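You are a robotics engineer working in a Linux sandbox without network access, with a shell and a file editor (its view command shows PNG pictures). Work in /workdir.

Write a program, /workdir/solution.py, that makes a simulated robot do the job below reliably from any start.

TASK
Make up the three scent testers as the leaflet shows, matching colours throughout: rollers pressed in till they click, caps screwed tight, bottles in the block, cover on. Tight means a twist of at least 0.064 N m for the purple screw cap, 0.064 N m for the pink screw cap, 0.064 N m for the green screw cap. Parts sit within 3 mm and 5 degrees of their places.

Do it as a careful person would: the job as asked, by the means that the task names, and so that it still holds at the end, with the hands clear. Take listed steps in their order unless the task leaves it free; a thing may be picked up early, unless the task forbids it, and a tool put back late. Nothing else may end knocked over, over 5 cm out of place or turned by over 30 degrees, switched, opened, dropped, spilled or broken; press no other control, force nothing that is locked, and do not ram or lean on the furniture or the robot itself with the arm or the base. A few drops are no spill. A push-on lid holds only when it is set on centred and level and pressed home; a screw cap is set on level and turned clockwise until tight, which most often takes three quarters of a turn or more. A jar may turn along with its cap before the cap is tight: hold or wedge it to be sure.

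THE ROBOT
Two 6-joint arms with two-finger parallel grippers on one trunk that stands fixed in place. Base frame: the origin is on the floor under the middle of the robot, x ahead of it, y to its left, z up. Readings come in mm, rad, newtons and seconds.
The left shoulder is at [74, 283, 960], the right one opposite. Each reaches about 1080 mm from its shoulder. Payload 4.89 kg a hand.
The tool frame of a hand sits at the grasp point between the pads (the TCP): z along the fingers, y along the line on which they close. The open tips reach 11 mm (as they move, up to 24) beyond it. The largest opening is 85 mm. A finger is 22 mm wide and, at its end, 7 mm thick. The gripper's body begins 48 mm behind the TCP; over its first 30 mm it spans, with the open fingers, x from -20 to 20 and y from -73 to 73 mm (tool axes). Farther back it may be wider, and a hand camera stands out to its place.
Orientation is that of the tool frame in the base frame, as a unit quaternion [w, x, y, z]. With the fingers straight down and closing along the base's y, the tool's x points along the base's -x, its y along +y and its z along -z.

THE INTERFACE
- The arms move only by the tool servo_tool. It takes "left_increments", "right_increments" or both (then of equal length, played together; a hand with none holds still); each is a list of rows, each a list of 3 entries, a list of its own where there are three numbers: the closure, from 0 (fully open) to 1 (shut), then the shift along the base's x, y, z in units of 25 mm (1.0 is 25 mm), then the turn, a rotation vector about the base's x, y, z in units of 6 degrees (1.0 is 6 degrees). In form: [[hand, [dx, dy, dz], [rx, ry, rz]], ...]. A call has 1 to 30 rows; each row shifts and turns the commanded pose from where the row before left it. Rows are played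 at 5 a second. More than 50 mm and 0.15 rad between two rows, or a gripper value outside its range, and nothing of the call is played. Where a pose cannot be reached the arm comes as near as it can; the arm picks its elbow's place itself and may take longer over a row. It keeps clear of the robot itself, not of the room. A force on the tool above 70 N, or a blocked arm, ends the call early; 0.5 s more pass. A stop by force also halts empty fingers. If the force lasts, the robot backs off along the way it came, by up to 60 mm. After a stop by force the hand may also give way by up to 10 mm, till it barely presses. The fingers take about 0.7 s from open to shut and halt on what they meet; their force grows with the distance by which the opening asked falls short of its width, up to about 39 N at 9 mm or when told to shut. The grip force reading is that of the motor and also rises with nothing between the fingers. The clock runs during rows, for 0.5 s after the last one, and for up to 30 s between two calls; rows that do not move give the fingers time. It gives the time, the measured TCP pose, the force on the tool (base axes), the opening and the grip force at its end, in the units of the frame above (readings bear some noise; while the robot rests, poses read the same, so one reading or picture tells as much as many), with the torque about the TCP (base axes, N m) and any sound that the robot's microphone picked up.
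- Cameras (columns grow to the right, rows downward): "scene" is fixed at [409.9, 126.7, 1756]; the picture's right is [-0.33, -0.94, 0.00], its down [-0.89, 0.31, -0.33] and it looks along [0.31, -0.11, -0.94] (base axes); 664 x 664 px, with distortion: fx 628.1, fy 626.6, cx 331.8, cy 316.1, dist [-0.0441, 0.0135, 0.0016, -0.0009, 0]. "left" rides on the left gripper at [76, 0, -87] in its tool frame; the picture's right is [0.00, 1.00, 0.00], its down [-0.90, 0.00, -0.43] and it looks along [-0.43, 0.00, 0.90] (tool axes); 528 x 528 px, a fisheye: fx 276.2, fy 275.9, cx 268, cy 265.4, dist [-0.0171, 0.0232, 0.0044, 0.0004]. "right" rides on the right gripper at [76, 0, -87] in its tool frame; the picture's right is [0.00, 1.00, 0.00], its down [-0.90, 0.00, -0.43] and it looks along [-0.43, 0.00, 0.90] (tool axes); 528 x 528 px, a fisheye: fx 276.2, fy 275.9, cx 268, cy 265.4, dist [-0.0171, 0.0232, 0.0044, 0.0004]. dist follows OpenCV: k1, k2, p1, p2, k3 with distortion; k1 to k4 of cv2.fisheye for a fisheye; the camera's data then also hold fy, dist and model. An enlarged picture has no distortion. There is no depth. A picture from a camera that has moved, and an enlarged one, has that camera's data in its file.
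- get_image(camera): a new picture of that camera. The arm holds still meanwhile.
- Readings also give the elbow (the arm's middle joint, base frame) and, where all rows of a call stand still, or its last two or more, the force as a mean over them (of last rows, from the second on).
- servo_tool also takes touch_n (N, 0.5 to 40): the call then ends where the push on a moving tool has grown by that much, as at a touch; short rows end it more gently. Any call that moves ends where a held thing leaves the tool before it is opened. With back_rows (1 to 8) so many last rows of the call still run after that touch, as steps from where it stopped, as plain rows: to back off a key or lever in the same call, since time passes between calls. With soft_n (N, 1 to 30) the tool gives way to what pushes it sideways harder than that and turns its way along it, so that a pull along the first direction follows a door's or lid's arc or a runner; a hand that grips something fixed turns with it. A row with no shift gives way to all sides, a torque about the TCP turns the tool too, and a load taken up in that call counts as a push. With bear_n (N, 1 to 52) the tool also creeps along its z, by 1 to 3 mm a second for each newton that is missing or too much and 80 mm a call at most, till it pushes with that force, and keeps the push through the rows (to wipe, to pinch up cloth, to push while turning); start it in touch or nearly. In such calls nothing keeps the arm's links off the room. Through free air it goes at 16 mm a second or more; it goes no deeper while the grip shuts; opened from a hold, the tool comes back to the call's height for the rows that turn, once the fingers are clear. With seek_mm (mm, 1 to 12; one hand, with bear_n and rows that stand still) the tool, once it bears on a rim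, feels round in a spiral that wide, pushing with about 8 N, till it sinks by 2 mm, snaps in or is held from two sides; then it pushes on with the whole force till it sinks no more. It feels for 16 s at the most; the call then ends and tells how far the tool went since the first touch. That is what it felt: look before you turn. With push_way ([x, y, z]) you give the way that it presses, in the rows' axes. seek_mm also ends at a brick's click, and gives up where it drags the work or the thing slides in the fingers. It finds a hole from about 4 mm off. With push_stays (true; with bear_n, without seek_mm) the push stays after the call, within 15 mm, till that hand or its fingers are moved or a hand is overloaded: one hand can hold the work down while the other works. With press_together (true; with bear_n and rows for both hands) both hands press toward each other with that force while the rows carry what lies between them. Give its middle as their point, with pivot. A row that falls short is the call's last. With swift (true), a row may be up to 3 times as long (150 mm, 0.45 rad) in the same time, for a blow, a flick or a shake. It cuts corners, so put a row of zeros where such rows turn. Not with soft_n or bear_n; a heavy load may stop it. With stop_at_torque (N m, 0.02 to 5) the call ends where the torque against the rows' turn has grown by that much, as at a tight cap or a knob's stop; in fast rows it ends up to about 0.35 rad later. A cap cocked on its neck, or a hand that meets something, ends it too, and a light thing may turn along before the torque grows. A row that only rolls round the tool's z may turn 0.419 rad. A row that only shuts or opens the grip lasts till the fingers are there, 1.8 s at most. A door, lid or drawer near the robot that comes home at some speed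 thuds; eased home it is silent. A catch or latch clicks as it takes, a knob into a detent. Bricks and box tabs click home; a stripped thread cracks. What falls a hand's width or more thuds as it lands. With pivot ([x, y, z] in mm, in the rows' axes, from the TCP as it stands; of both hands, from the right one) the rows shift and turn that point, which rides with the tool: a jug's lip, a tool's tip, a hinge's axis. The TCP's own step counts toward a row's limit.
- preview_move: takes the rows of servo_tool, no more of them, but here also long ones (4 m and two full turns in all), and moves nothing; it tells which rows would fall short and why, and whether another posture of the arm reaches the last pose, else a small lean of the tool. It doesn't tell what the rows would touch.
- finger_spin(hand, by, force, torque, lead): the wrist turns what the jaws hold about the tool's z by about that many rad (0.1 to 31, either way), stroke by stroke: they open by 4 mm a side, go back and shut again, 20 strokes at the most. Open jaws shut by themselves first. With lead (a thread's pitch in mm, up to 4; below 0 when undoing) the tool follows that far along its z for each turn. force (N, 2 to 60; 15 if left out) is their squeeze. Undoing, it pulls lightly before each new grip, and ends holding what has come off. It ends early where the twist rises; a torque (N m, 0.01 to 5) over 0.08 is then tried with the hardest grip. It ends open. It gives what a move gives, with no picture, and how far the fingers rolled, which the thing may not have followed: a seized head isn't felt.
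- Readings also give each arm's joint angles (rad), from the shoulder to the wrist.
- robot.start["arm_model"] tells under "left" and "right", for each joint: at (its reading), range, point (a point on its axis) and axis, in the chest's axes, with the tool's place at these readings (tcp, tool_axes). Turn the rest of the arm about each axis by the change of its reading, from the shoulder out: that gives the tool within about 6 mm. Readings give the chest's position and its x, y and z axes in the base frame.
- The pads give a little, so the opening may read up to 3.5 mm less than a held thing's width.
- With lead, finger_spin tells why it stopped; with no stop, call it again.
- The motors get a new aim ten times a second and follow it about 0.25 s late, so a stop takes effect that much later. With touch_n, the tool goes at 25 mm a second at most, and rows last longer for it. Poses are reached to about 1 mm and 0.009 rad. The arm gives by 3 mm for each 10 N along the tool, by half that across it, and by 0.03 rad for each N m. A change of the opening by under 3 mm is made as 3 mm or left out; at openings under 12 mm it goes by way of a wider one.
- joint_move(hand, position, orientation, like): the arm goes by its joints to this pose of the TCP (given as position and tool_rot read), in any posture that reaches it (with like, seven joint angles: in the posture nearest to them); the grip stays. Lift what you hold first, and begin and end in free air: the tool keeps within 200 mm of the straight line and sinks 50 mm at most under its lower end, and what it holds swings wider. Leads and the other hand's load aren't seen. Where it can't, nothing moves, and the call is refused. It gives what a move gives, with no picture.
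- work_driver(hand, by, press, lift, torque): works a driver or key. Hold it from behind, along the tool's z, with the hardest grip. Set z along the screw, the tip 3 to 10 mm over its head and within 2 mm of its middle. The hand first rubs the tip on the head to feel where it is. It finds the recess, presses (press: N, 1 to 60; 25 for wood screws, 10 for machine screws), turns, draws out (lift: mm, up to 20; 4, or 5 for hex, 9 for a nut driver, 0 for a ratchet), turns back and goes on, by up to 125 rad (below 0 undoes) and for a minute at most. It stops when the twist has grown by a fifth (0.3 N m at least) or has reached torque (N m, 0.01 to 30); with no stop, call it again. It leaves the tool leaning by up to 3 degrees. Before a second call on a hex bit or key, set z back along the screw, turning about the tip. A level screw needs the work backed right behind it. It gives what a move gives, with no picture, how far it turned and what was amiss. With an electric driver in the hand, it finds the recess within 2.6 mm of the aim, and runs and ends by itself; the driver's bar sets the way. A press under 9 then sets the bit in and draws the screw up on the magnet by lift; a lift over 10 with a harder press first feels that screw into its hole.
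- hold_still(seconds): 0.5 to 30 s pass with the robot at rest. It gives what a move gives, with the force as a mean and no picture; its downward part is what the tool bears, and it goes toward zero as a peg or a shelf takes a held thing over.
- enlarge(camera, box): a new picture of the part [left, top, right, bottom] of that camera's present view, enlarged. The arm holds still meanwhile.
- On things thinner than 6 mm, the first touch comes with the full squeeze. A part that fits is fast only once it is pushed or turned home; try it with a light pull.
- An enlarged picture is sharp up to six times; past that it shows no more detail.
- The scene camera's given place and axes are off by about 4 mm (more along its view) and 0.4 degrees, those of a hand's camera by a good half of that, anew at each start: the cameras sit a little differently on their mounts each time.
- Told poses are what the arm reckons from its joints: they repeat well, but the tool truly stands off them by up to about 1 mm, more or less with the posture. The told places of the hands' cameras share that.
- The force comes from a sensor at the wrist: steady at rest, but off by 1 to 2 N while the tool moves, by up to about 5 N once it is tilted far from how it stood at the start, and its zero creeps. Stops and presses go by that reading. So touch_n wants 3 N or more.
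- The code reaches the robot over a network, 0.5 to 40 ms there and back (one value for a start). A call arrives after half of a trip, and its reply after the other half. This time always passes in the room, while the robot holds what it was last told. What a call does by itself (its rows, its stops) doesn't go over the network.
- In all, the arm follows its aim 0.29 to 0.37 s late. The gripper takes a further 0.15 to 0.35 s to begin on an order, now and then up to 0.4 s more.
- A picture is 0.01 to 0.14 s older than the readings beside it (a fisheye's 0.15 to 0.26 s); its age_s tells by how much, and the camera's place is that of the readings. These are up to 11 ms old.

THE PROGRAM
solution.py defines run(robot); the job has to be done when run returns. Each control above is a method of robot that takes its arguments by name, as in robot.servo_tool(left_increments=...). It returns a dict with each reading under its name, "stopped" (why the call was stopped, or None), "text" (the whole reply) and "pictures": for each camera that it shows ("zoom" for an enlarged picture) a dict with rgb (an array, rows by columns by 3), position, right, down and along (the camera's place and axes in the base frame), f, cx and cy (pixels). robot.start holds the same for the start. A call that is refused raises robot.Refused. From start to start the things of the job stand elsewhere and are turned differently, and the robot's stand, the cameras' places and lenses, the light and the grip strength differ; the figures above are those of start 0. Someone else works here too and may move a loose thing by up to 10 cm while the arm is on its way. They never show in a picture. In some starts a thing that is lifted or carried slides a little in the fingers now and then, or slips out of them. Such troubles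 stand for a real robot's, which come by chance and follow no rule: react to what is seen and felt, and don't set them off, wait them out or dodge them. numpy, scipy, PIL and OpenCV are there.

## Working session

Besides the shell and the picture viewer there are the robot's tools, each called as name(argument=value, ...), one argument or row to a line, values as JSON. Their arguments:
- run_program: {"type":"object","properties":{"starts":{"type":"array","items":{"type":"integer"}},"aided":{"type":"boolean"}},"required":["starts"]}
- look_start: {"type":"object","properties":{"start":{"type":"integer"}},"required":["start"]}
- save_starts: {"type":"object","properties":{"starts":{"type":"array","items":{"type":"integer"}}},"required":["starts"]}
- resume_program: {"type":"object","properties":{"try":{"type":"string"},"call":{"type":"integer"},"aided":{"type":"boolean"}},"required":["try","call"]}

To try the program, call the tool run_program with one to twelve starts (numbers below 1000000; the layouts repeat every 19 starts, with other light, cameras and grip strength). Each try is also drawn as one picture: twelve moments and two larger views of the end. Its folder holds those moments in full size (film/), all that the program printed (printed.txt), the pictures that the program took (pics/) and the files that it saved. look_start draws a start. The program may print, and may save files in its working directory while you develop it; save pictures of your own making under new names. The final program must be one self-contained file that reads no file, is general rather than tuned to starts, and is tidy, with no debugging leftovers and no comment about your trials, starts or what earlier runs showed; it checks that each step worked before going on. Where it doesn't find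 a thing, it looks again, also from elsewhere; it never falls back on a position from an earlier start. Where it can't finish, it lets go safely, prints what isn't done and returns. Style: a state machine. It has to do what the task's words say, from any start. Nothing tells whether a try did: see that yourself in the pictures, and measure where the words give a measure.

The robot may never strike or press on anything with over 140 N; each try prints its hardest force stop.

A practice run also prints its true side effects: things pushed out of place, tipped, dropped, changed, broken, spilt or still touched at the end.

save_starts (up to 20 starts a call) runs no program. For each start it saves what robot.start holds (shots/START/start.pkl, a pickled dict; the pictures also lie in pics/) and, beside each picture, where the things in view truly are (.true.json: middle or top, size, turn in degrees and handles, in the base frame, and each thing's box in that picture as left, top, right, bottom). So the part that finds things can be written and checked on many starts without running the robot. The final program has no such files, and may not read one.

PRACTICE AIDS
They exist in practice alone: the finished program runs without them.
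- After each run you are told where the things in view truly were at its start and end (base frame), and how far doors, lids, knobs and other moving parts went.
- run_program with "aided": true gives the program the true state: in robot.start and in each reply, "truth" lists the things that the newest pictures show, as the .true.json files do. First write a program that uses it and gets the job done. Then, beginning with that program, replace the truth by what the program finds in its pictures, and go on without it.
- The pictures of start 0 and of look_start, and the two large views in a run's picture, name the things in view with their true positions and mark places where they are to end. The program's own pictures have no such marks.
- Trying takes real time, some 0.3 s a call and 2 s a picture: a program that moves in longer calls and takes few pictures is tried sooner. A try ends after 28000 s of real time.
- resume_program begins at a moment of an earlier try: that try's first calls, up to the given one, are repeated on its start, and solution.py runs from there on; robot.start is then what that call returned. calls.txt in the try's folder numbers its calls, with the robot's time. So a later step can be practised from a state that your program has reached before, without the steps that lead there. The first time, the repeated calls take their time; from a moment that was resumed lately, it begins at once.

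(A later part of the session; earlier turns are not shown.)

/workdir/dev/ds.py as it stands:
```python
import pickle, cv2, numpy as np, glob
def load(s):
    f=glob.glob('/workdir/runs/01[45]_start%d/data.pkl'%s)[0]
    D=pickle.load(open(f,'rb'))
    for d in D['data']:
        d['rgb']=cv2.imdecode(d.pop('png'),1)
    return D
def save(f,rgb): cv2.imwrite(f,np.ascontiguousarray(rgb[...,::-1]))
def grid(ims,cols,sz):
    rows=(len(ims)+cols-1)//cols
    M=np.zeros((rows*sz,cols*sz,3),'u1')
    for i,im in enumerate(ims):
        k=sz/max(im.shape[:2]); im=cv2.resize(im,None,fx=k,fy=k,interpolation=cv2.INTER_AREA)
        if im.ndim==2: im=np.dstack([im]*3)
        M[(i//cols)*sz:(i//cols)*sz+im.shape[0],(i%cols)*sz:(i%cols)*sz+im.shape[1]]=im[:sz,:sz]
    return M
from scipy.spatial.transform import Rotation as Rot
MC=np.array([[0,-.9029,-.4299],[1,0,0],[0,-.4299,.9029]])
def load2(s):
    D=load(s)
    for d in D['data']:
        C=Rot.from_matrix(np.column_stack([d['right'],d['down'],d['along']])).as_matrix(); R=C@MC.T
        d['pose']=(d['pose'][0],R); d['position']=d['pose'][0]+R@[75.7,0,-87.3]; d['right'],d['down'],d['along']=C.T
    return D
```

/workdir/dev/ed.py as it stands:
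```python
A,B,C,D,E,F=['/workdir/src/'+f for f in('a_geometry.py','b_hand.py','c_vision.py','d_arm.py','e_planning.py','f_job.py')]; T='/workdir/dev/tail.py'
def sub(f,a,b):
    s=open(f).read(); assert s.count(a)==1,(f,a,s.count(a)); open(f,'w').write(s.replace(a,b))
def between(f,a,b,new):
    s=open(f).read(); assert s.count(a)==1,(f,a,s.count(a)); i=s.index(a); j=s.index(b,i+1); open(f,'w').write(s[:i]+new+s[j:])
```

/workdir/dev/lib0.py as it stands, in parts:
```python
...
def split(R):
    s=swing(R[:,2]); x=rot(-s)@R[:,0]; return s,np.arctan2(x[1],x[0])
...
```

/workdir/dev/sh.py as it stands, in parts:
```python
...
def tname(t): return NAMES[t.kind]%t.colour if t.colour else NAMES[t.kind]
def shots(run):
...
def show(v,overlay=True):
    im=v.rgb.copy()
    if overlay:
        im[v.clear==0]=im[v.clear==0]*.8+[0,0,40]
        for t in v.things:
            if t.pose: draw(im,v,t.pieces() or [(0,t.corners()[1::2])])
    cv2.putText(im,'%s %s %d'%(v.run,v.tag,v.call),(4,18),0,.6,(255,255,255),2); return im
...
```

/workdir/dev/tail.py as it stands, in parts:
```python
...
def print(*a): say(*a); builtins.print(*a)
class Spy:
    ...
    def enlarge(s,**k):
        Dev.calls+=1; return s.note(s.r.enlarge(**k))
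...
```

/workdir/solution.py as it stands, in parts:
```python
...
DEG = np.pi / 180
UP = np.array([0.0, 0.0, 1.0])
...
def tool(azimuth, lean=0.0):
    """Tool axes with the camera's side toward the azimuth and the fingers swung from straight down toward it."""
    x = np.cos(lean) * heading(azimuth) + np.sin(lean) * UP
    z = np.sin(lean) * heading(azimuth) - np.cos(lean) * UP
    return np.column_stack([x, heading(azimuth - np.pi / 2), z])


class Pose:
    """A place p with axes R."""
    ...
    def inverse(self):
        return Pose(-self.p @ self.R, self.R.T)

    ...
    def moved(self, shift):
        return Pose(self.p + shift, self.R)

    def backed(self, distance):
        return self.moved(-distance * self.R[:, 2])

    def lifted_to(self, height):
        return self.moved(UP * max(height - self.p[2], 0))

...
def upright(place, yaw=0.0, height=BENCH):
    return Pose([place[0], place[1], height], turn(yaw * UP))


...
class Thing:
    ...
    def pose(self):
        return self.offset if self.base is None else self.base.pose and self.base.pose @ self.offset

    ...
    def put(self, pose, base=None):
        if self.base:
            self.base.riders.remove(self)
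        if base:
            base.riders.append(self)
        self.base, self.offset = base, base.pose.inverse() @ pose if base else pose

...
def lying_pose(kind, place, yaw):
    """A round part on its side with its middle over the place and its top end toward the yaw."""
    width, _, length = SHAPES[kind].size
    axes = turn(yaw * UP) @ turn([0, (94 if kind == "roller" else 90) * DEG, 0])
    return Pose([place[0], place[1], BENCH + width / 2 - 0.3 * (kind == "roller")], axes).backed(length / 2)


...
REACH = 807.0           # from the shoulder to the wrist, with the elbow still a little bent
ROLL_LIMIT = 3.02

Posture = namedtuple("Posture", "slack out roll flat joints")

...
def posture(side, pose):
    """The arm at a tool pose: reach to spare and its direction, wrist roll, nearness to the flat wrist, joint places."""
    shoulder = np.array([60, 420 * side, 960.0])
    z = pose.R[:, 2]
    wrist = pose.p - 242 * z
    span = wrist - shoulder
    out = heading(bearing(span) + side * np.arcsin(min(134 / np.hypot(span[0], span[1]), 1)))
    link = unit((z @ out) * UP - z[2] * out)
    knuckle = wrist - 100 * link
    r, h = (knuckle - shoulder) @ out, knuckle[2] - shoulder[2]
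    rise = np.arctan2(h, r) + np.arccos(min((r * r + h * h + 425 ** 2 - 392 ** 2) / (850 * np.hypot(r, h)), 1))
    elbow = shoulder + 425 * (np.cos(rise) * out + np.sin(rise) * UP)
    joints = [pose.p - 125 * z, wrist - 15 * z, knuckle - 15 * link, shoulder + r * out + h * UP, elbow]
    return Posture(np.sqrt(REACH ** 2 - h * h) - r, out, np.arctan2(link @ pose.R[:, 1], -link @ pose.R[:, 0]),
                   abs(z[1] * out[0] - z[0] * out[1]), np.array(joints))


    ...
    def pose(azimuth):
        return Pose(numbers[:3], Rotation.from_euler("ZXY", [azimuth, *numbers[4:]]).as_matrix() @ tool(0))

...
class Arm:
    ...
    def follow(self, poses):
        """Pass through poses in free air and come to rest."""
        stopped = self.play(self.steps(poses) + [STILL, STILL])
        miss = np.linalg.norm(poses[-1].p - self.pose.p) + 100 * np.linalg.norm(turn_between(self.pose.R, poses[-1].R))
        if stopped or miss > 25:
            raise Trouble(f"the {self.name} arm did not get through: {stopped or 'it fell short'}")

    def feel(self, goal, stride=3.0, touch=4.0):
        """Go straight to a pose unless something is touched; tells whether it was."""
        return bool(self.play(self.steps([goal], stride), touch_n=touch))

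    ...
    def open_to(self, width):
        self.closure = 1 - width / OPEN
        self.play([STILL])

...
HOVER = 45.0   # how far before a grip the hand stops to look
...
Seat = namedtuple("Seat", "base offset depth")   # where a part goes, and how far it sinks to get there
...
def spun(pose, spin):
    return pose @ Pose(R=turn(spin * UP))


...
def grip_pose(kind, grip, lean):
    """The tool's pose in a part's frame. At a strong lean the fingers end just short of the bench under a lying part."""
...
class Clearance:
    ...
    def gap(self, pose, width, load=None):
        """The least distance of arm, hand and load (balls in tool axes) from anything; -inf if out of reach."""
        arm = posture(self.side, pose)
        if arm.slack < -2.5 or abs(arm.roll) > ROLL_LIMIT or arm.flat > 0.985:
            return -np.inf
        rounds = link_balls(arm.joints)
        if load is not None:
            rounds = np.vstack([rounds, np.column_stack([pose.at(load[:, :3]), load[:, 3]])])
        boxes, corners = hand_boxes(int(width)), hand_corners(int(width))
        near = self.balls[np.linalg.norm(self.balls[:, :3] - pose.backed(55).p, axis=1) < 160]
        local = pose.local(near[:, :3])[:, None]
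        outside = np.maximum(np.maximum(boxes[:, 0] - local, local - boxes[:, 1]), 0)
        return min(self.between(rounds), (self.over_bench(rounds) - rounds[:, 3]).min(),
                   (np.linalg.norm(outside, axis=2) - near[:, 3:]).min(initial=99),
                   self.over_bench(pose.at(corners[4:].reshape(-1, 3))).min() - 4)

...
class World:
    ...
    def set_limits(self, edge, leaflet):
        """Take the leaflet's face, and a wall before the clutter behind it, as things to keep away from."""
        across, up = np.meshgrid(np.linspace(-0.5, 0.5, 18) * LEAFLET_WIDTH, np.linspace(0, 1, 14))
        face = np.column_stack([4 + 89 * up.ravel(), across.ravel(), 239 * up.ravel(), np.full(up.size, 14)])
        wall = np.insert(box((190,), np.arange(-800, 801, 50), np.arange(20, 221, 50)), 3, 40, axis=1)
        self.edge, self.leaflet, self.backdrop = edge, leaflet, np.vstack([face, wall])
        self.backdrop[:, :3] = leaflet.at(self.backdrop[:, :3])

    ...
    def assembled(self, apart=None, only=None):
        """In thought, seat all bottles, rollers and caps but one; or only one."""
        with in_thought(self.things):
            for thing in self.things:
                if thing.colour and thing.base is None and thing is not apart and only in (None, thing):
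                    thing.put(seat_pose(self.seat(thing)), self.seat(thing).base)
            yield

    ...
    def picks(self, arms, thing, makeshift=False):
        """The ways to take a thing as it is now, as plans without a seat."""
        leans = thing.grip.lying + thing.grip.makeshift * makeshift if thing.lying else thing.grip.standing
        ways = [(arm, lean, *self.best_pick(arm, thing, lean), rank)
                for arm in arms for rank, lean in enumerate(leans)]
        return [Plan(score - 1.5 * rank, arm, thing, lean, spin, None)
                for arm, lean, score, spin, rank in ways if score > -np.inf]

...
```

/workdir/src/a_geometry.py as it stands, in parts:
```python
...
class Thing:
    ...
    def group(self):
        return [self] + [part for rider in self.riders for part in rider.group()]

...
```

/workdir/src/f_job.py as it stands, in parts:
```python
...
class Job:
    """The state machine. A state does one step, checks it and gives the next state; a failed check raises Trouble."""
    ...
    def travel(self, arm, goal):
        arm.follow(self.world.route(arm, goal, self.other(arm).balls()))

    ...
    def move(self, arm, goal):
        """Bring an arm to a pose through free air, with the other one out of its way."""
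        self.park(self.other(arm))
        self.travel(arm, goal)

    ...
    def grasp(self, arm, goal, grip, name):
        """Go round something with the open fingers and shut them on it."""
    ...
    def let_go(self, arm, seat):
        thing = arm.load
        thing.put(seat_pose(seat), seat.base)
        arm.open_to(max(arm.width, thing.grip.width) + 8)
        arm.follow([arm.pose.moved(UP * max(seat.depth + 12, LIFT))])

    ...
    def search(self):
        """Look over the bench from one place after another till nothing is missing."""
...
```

View /tmp/a.png

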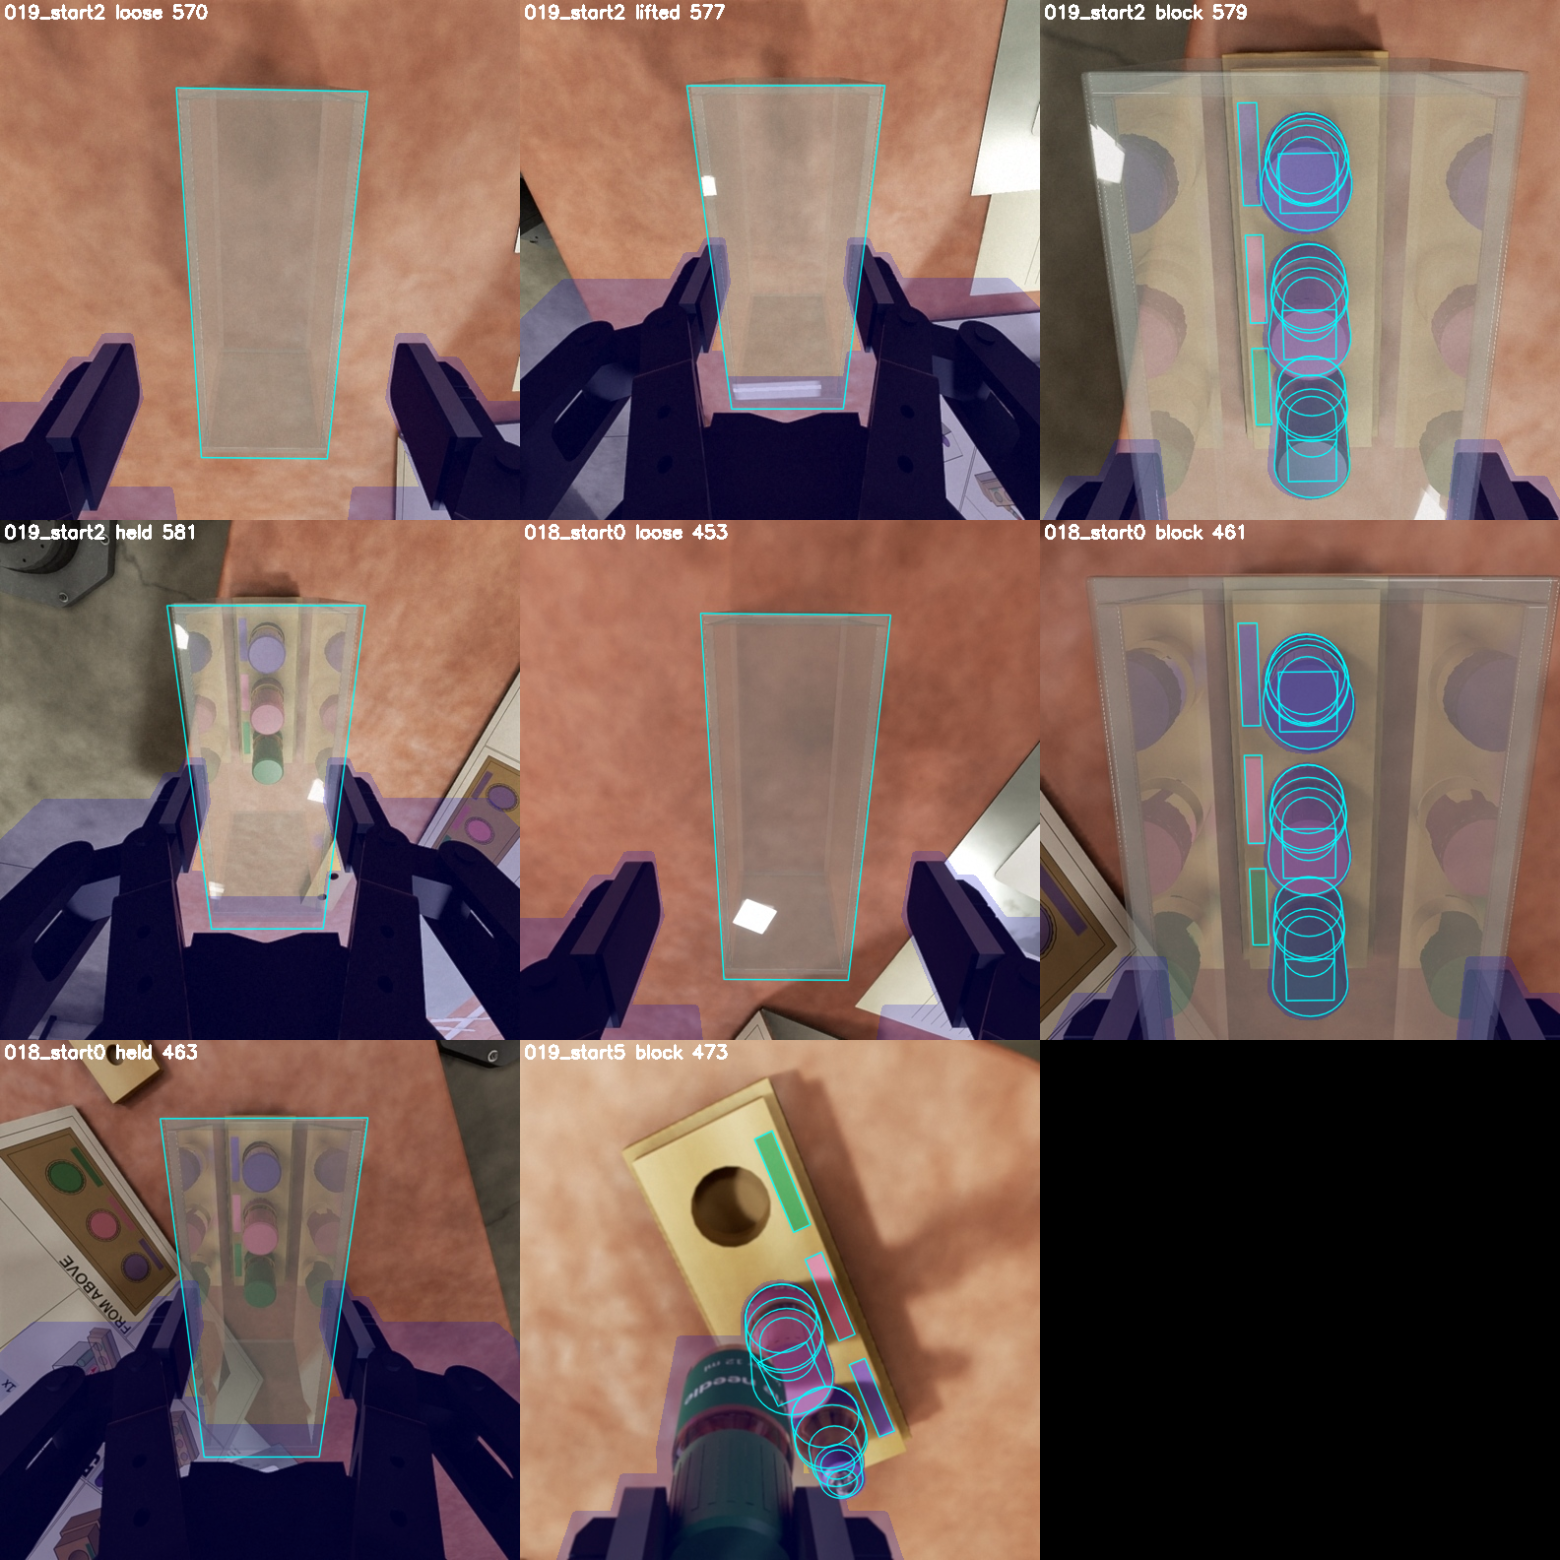

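```bash
cd /workdir && python3 - <<'E'
import re,glob
for f in sorted(glob.glob('runs/019_start*/log.txt')+glob.glob('runs/01[678]_start*/printed.txt')):
    cur=''
    for l in open(f):
        if 'FETCH' in l: cur=l.split('FETCH')[1].strip()[:28]
        m=re.search(r'(held|lifted) err \[(.*?)\]',l)
        if m:
            e=[float(x) for x in m.group(2).split()]
            if max(map(abs,e))>1.9: print(f[5:16],cur,'|',l.strip()[:110])
        if 'left the tool' in l or 'thud' in l: print(f[5:16],cur,'|',l.strip()[:170])
E
```

```text
019_start2/ pink roller left 78 25 | 221 #143    !! ['heard: thud', 'stopped in row 26 (left hand): the held thing left the tool; the commanded pose is now the measured one'] [796.9, 107.5, 1008.7] [-0.1, 0.
019_start2/ purple bottle left 0 26 | 729 #447   lifted err [-2.2  3.9 -2.9] 0 tilt 1 tool [-4.5 -0.4 -2.9] w 22.4
019_start2/ purple bottle left 0 26 | 739 #452   held err [-2.4  2.8 -2.3] 0 tilt 2 tool [-3.6 -0.7 -2.4] w 22.4
019_start2/ cover left 0 25 | 954 #581   held err [ 0.3 -0.4  2.4] -0 tilt 0 tool [ 0.4 -0.2  2.4] w 54.0
019_start2/ cover left 0 25 | 1056 #651    !! ['heard: thud', 'stopped in row 12 (left hand): the held thing left the tool; the commanded pose is now the measured one'] [643.1, 189.0, 1020.4] [-0.6, 0
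019_start2/ cover left 0 25 | 1056 #651 Trouble: the left arm did not get through: stopped in row 12 (left hand): the held thing left the tool; the commanded pose is now the measured one
019_start2/ cover left 0 25 | 1058 #652    !! ['heard: crash, thud, thud, thud'] [825.0, 130.2, 1019.8] [-0.8, -0.1, 0.7]
019_start2/ cover left 0 25 | 1063 #653 cpu 25 {'the pink roller did not come to stand at its place': 1, 'the pink roller slipped out of the fingers': 1, 'the purple cap lay otherwise than thought': 1
019_start5/ pink bottle right 0 26 | 593 #376   lifted err [-0.8 -1.1 -2.2] 0 tilt 1 tool [-0.7 -1.2 -2.2] w 22.3
019_start5/ pink bottle right 0 26 | 605 #381   held err [-1.6  0.1 -2.6] 0 tilt 0 tool [-1.4 -0.7 -2.6] w 22.3
019_start5/ green bottle right 0 26 | 782 #475   held err [-0.9  0.7 -2. ] 0 tilt 1 tool [-0.6 -0.9 -2. ] w 22.3
```

```bash
cd /workdir && for s in 1 4; do echo == $s; cut -c1-150 runs/019_start$s/log.txt | head -50; done
```

```text
== 1
  22 #12 survey 667.0 [956.5  17.1 750. ]
  30 #19 calibrated [(array([0.8, 0.4, 1.2]), array([-0.2,  0. ,  0.2])), (array([-2.6, -1.1,  3.2]), array([-0.3,  0. , -0. ]))]
  50 #39 searched; missing []
  50 #39        purple bottle err [-0.1 -3.7  0. ] 0 tilt 0
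  50 #39        pink bottle err [1.  3.6 0. ] 0 tilt 0
  50 #39        green bottle err [-0.7 -3.3  0. ] 0 tilt 0
  50 #39 FETCH purple bottle left 0 25 
  60 #43    ** truth moved clear cover [789.0, 268.0, 789.0] -> [789.0, 327.0, 789.0] -108.0 0
  60 #43   hover purple bottle err [ 1.7 -0.1  0. ] 0 tilt 0 {'gl': 0.29, 'pu': 0.73} 
  67 #48   grasp 16.3 [-0.3 -0.3  0.2]
  68 #50   lifted err [1.2 0.  0. ] 0 tilt 0 tool [ 1.   0.7 -0. ] w 16.3
  72 #52   block [824.3  45.2] -169.1 z 0.2 err [ 0.2 -0.8  0.2] -0 1.00 283
  74 #54   held err [ 1.  -1.1 -0.4] 0 tilt 1 tool [ 1.2  0.8 -0.4] w 16.3
  80 #57    !! ['touch'] [864.8, 53.1, 828.5] [0.4, 0.6, 1.1]
  80 #57   lowered [ 0.2 -0.  -0.6] F [0.4 0.6 1.1]
  83 #59 FETCH pink bottle left 0 26 
  88 #62   hover pink bottle err [1.  3.6 0. ] 0 tilt 0 {'gl': 0.07, 'pi': -0.8} 
  88 #62 Trouble: the pink bottle is not where it was
 108 #82 searched; missing []
 108 #82        cover err [-1.8 -3.3  0. ] 0 tilt 0
 108 #82        green bottle err [-0.6 -3.4  0. ] 0 tilt 0
 108 #82        purple cap err [-1.1 -0.2  0.5] 180 tilt 90
 108 #82        green cap err [-0.5 -0.5  0.5] 179 tilt 90
 108 #82 FETCH pink bottle left 0 26 
 118 #86   hover pink bottle err [0.3 1.7 0. ] 0 tilt 0 {'gl': 0.15, 'pi': -0.7} 
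 118 #86 Trouble: the pink bottle is not where it was
 139 #106 searched; missing []
 139 #106        cover err [-2.8 -2.1  0. ] 0 tilt 0
 139 #106        green bottle err [-0.7 -3.6  0. ] 0 tilt 0
 139 #106        purple cap err [-0.8 -0.3  0.5] 179 tilt 90
 139 #106        green cap err [-0.4 -0.7  0.5] -179 tilt 90
 139 #106 FETCH pink bottle left 0 26 
 149 #110   hover pink bottle err [0.4 1.5 0. ] 0 tilt 0 {'gl': 0.16, 'pi': -0.7} 
 149 #110 Trouble: the pink bottle is not where it was
 170 #130 searched; missing []
 170 #130        cover err [-1.7 -5.   0. ] 0 tilt 0
 170 #130        green bottle err [-1.1 -3.3  0. ] 0 tilt 0
 170 #130        purple cap err [-0.7 -0.3  0.5] 179 tilt 90
 170 #130        green cap err [-0.5 -0.3  0.5] -180 tilt 90
 170 #130 FETCH pink bottle left 0 26 
 180 #134   hover pink bottle err [0.3 1.9 0. ] 0 tilt 0 {'gl': 0.14, 'pi': -0.75} 
 180 #134 Trouble: the pink bottle is not where it was
 200 #154 searched; missing []
 200 #154        green bottle err [-0.6 -3.7  0. ] 0 tilt 0
 200 #154        purple cap err [-0.6  0.1  0.5] 179 tilt 90
 200 #154        green cap err [-0.5 -0.8  0.5] 179 tilt 90
 200 #154 FETCH pink bottle left 0 26 
 210 #158   hover pink bottle err [0.4 1.6 0. ] 0 tilt 0 {'gl': 0.16, 'pi': -0.68} 
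 210 #158 Trouble: the pink bottle is not where it was
 231 #178 searched; missing []
== 4
  22 #12 survey 691.0 [978.7 -31.2 750. ]
  32 #19 calibrated [(array([-1.4, -0.4,  0.9]), array([-0.1, -0.2, -0.2])), (array([ 0.7, -1. ,  1.2]), array([0.1, 0. , 0.2]))]
  82 #55 searched; missing []
  82 #55        cover err [-3.4 -0.5  0. ] 2 tilt 0
  82 #55        purple cap err [-1.   0.1  0.5] 179 tilt 90
  82 #55        green cap err [-0.5  1.3  0.5] -178 tilt 90
  82 #55 FETCH block right 12 23 to rest [858.5 -40.9 750.1]
  96 #59   block [878.4 -41.3] -100.3 z -0.9 err [-0.6  0.8 -0.9] 1 0.76 342
 105 #65   grasp 45.9 [-0.5  0.1  0.1]
 106 #67   lifted err [-0.4  0.9 -1.2] -0 tilt 1 tool [-0.6  0.5 -1.3] w 45.9
 108 #69   held err [ 0.3  0.3 -0.6] 0 tilt 0 tool [-0.1 -0.3 -0.6] w 45.9
 112 #72    !! ['touch'] [859.6, -42.7, 792.2] [0.1, -0.2, 0.8]
 112 #72   lowered [ 0.5  0.2 -0.8] F [ 0.1 -0.2  0.8]
 114 #74 FETCH green cap left 72 46 to rest [791.5 -35.  761.5]
 128 #78   hover green cap err [0.6 0.6 0.5] -0 tilt 90 {'gr': 0.71} (0, np.float32(0.685904))
 128 #78 FETCH green cap right 72 46 to rest [789.4 -27.2 761.5]
 139 #82   hover green cap err [0.1 0.  0.5] 0 tilt 90 {'gr': 0.95} (1, np.float32(-0.0058908463))
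 146 #87   grasp 22.9 [-0.3 -0.5 -0.5]
 147 #89   lifted err [-0.3 -0.  -0.2] 9 tilt 90 tool [ 0.  -0.3 -0.2] w 22.9
 151 #91   held err [-0.6  0.8 -0.3] -5 tilt 90 tool [-0.2 -1.  -0.3] w 22.9
 154 #94    !! ['touch'] [769.2, -38.7, 776.3] [1.0, -0.4, 0.7]
 154 #94   lowered [-0.1  0.2 -0.2] F [ 1.  -0.4  0.7]
 157 #96 FETCH purple bottle right 0 24 
 161 #99   hover purple bottle err [0.3 0.3 0. ] 0 tilt 0 {'gl': 0.28, 'pu': 0.8} 
 167 #104   grasp 16.4 [0.2 0.2 0.6]
 169 #106   lifted err [ 0.9  1.1 -0.2] 0 tilt 1 tool [ 1.1 -0.9 -0.2] w 16.4
 171 #108   block [858.6 -41.4] -74.6 z -1.0 err [-0.4  0.6 -1. ] 0 0.93 291
 174 #110   held err [0.1 1.  0.3] 0 tilt 1 tool [ 0.4 -1.   0.3] w 16.4
 179 #113    !! ['touch'] [847.2, -0.8, 828.9] [0.6, 0.1, 0.4]
 179 #113   lowered [-0.5 -0.   1.1] F [0.6 0.1 0.4]
 182 #115 FETCH pink bottle left 15 22 
 193 #119   hover pink bottle err [-0.6 -0.2  0. ] 0 tilt 0 {'gl': 0.15, 'pi': 0.53} 
 200 #124   grasp 16.4 [-0.6  0.1  0.6]
 201 #126   lifted err [-0.8 -0.2  0.1] 0 tilt 1 tool [0.6 0.5 0.2] w 16.4
 209 #129   block [859.1 -42.3] -74.5 z -0.9 err [ 0.1 -0.3 -0.9] -1 1.00 277
 212 #131   held err [ 0.7  0.7 -0.1] 0 tilt 1 tool [0.5 0.9 0. ] w 16.4
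 218 #134    !! ['touch'] [858.3, -39.2, 830.9] [0.2, 0.0, -0.2]
 218 #134   lowered [ 0.2 -0.6  0.9] F [ 0.2  0.  -0.2]
 220 #136 FETCH green bottle left 30 22 
 225 #139   hover green bottle err [1.3 1.8 0. ] 0 tilt 0 {'gl': 0.42} 
 225 #139 Trouble: the green bottle is not where it was
 315 #192 searched; missing ['cover']
 315 #192        cover err [-3.4 -0.5  0. ] 2 tilt 0
 315 #192        rack err [-3.1  0.6  0.5] 3 tilt 0
 315 #192        purple cap err [-0.9  0.4  0.5] 179 tilt 90
 315 #192        green cap err [-0.2 -0.4 -0.5] -91 tilt 90
 315 #192 Trouble: not found: cover
 334 #209 searched; missing []
 334 #209        cover err [-4.  -1.4  0. ] -1 tilt 0
 334 #209        purple cap err [-1.1 -0.2  0.5] -179 tilt 90
```

```bash
cd /workdir && cat > /tmp/q.py <<'E'
import sys; sys.path.insert(0,'/workdir/dev')
from sh import *
out=[]
for run,calls in {'019_start1':(43,62,86),'019_start4':(119,139),'019_start5':(493,)}.items():
  for v in shots(run):
    if v.call in calls: out.append(show(v)); print(run,v.call,[np.median(v.rgb[...,i]) for i in range(3)])
save('/tmp/a.png',grid(out,3,480))
E
python3 /tmp/q.py
```

```text
019_start1 43 [np.float64(190.0), np.float64(126.0), np.float64(99.0)]
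019_start1 62 [np.float64(179.0), np.float64(131.0), np.float64(104.0)]
019_start1 86 [np.float64(177.0), np.float64(131.0), np.float64(104.0)]
019_start4 119 [np.float64(157.0), np.float64(92.0), np.float64(64.0)]
019_start4 139 [np.float64(175.0), np.float64(107.0), np.float64(77.0)]
019_start5 493 [np.float64(212.0), np.float64(152.0), np.float64(116.0)]
```

View /tmp/a.png

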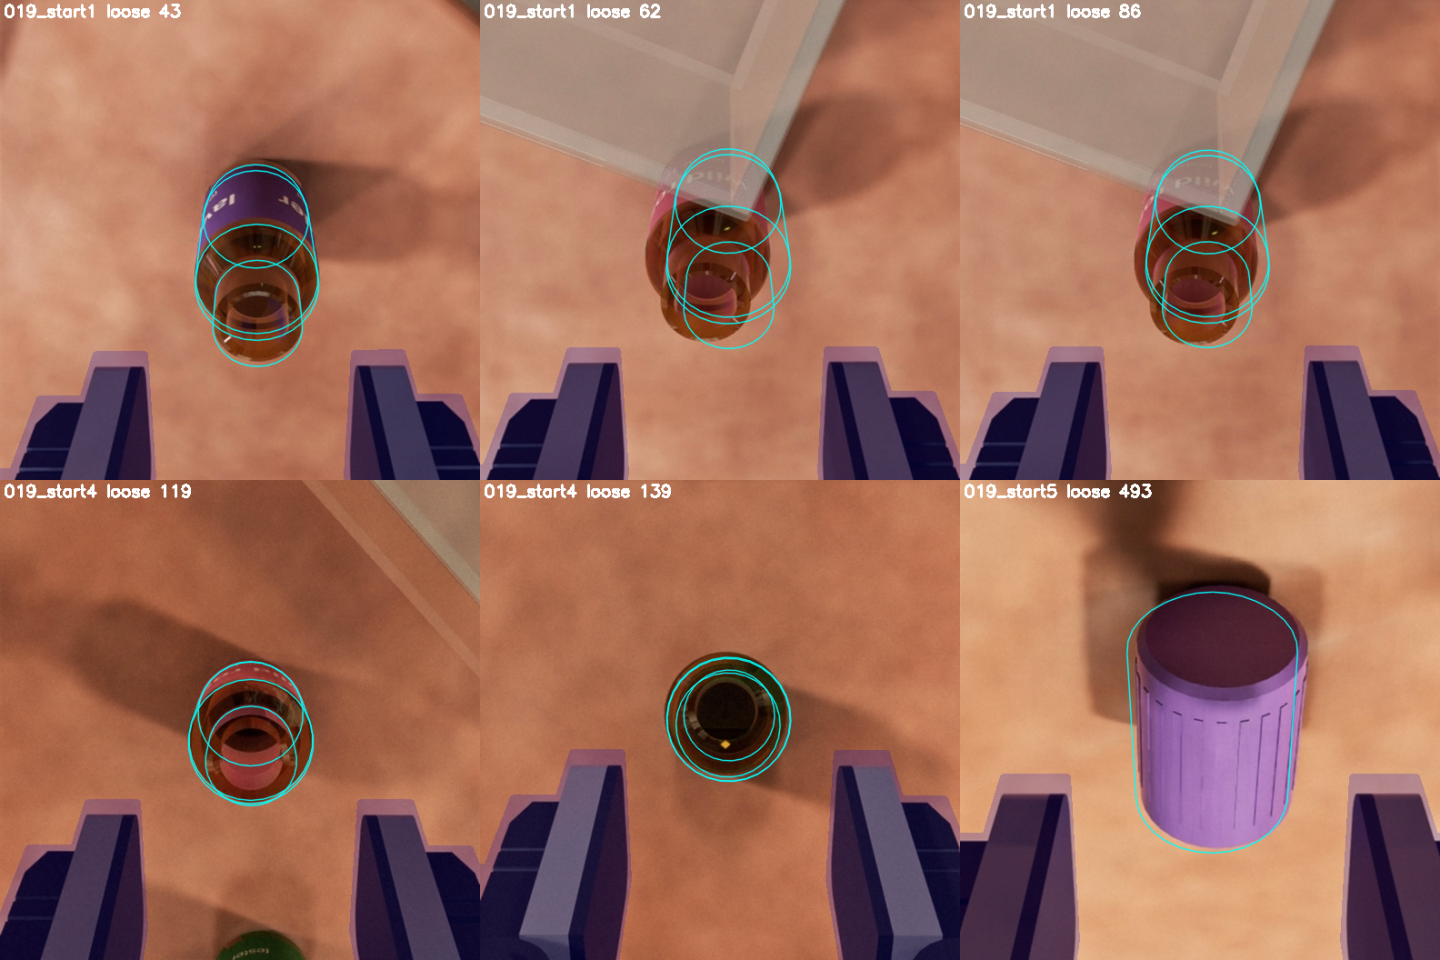

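```bash
cd /workdir && cat > /tmp/q.py <<'E'
import sys,glob; sys.path.insert(0,'/workdir/dev')
from sh import *
for run in ('016_start0','017_start0','017_start1/..//017_start1','017_start11','018_start0'):
  try: S=shots(run.split('/')[-1]+('/../'+run.split('/')[-1] if 0 else ''))
  except Exception as e: print(run,e); continue
  for v in S:
    if v.tag in('held','lifted') and tname(v.things[0]) in v.truth:
        t=v.things[0]; T=v.truth[tname(t)]; e=T['centre']-t.middle
        if abs(e).max()>1.9: print(run,v.call,v.tag,t,'world',e,'tool',v.hand.R.T@e,'toolz',v.hand.R[:,2],T['tilt'])
E
python3 /tmp/q.py; ls runs | head -20; grep -l -i "slid" runs/*/printed.txt | head
```

```text
002_start0
003_start0
004_start0
005_start0
006_start0
007_start0
008_start0
009_start0
010_start0
011_start0
012_start0
013_start0
014_start0
014_start1
014_start2
014_start3
014_start4
014_start5
014_start6
014_start7
```

```bash
cd /workdir && python3 - <<'E'
exec(open('/workdir/dev/ed.py').read())
sub(B,'''Posture = namedtuple("Posture", "slack out roll flat joints")''','''SLANT_LIMITS = -0.985, 0.85   # across the arm's plane: outward the wrist gets flat, inward the hand meets the forearm

Posture = namedtuple("Posture", "slack out roll slant joints")''')
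sub(B,"ROLL_LIMIT = 3.02\n\n","ROLL_LIMIT = 3.02\n")
sub(B,"wrist roll, nearness to the flat wrist, joint places.","wrist roll, the tool's slant, joint places.")
sub(B,"abs(z[1] * out[0] - z[0] * out[1]), np.array(joints))","side * (z[1] * out[0] - z[0] * out[1]), np.array(joints))")
sub(E,"or arm.flat > 0.985:","or not SLANT_LIMITS[0] < arm.slant < SLANT_LIMITS[1]:")
E
cat src/[a-f]_*.py > solution.py && cat >> solution.py <<'E'

np.set_printoptions(precision=1,suppress=True,linewidth=200)
NAMES={'bottle':'%s tester bottle','cap':'%s screw cap','roller':'%s roller','block':'tester block','cover':'clear cover','rack':'roller rack'}
def tname(t): return NAMES[t.kind]%t.colour if t.colour else NAMES[t.kind]
def run(robot):
    import pickle
    job=Job(robot); w=job.world; T={t['name']:t for t in robot.start['truth']}; log=[]; pics=[]
    for a in job.arms: a.follow([a.pose.lifted_to(1050)]); a.follow([a.home])
    T.update({t['name']:t for t in robot.get_image(camera='scene')['truth']})
    def tp(th,t): return lying_pose(th.kind,t['centre'],t['yaw']*DEG+np.pi*(th.kind=='cap')) if th.kind in('roller','cap') else upright(t['centre'],t['yaw']*DEG)
    for th in w.things:
        if tname(th) in T: th.put(tp(th,T[tname(th)]))
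    L=upright(T['leaflet']['centre'],(T['leaflet']['yaw']+90)*DEG); w.set_limits(T['roller rack']['centre'][0]-230,L.moved(-89*L.R[:,0]))
    for group in (w.caps,w.rollers,w.bottles):
      try:
        with w.assembled(): pass
        P=[p for th in group.values() if th.pose for p in w.picks(job.arms,th)]
        if not P: continue
        _,arm,th,lean,spin,_=max(P,key=lambda p:p.score); grip=grip_pose(th.kind,th.grip,lean); goal=spun(th.pose,spin)@grip
        arm.open_to(th.grip.opening); job.move(arm,goal.backed(HOVER)); job.grasp(arm,goal,th.grip,th); th.put(goal@grip.inverse(),arm)
        A=goal.moved(50*UP); Bp=Pose([w.edge+60,330*arm.side,900],tool(-arm.side*0.3,lean*DEG if lean else 0.01))
        prev=None
        for k,p in enumerate([None,A,Bp,Bp.moved([0,-arm.side*100,0]),Bp,Bp.moved([0,-arm.side*100,0]),A]):
            if k==1: arm.follow([A])
            elif k: job.travel(arm,p)
            r=robot.enlarge(camera=arm.name,box=[200,250,330,380]); t=next((t for t in r['truth'] if t['name']==tname(th)),None)
            pics.append(dict(kind=th.kind,colour=th.colour,lean=lean,k=k,pic=r['pictures']['zoom'],hand=(arm.pose.p,arm.pose.R),t=t,offset=(th.offset.p,th.offset.R)))
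            if t:
                e=arm.pose.R.T@(t['centre']-th.middle)
                if prev is not None and np.linalg.norm(e-prev)>2.2: print(th,k,'slid tool',e-prev,'world',arm.pose.R@(e-prev),'tilt',t['tilt'],'w',arm.width)
                prev=e
        arm.feel(goal,3,5); job.let_go(arm,Seat(None,goal@grip.inverse(),0))
      except Trouble as e:
        print(th,k,e); arm.open_to(60); th.put(None)
    pickle.dump(pics,open('held.pkl','wb'))
E
```

```text
(no output)
```

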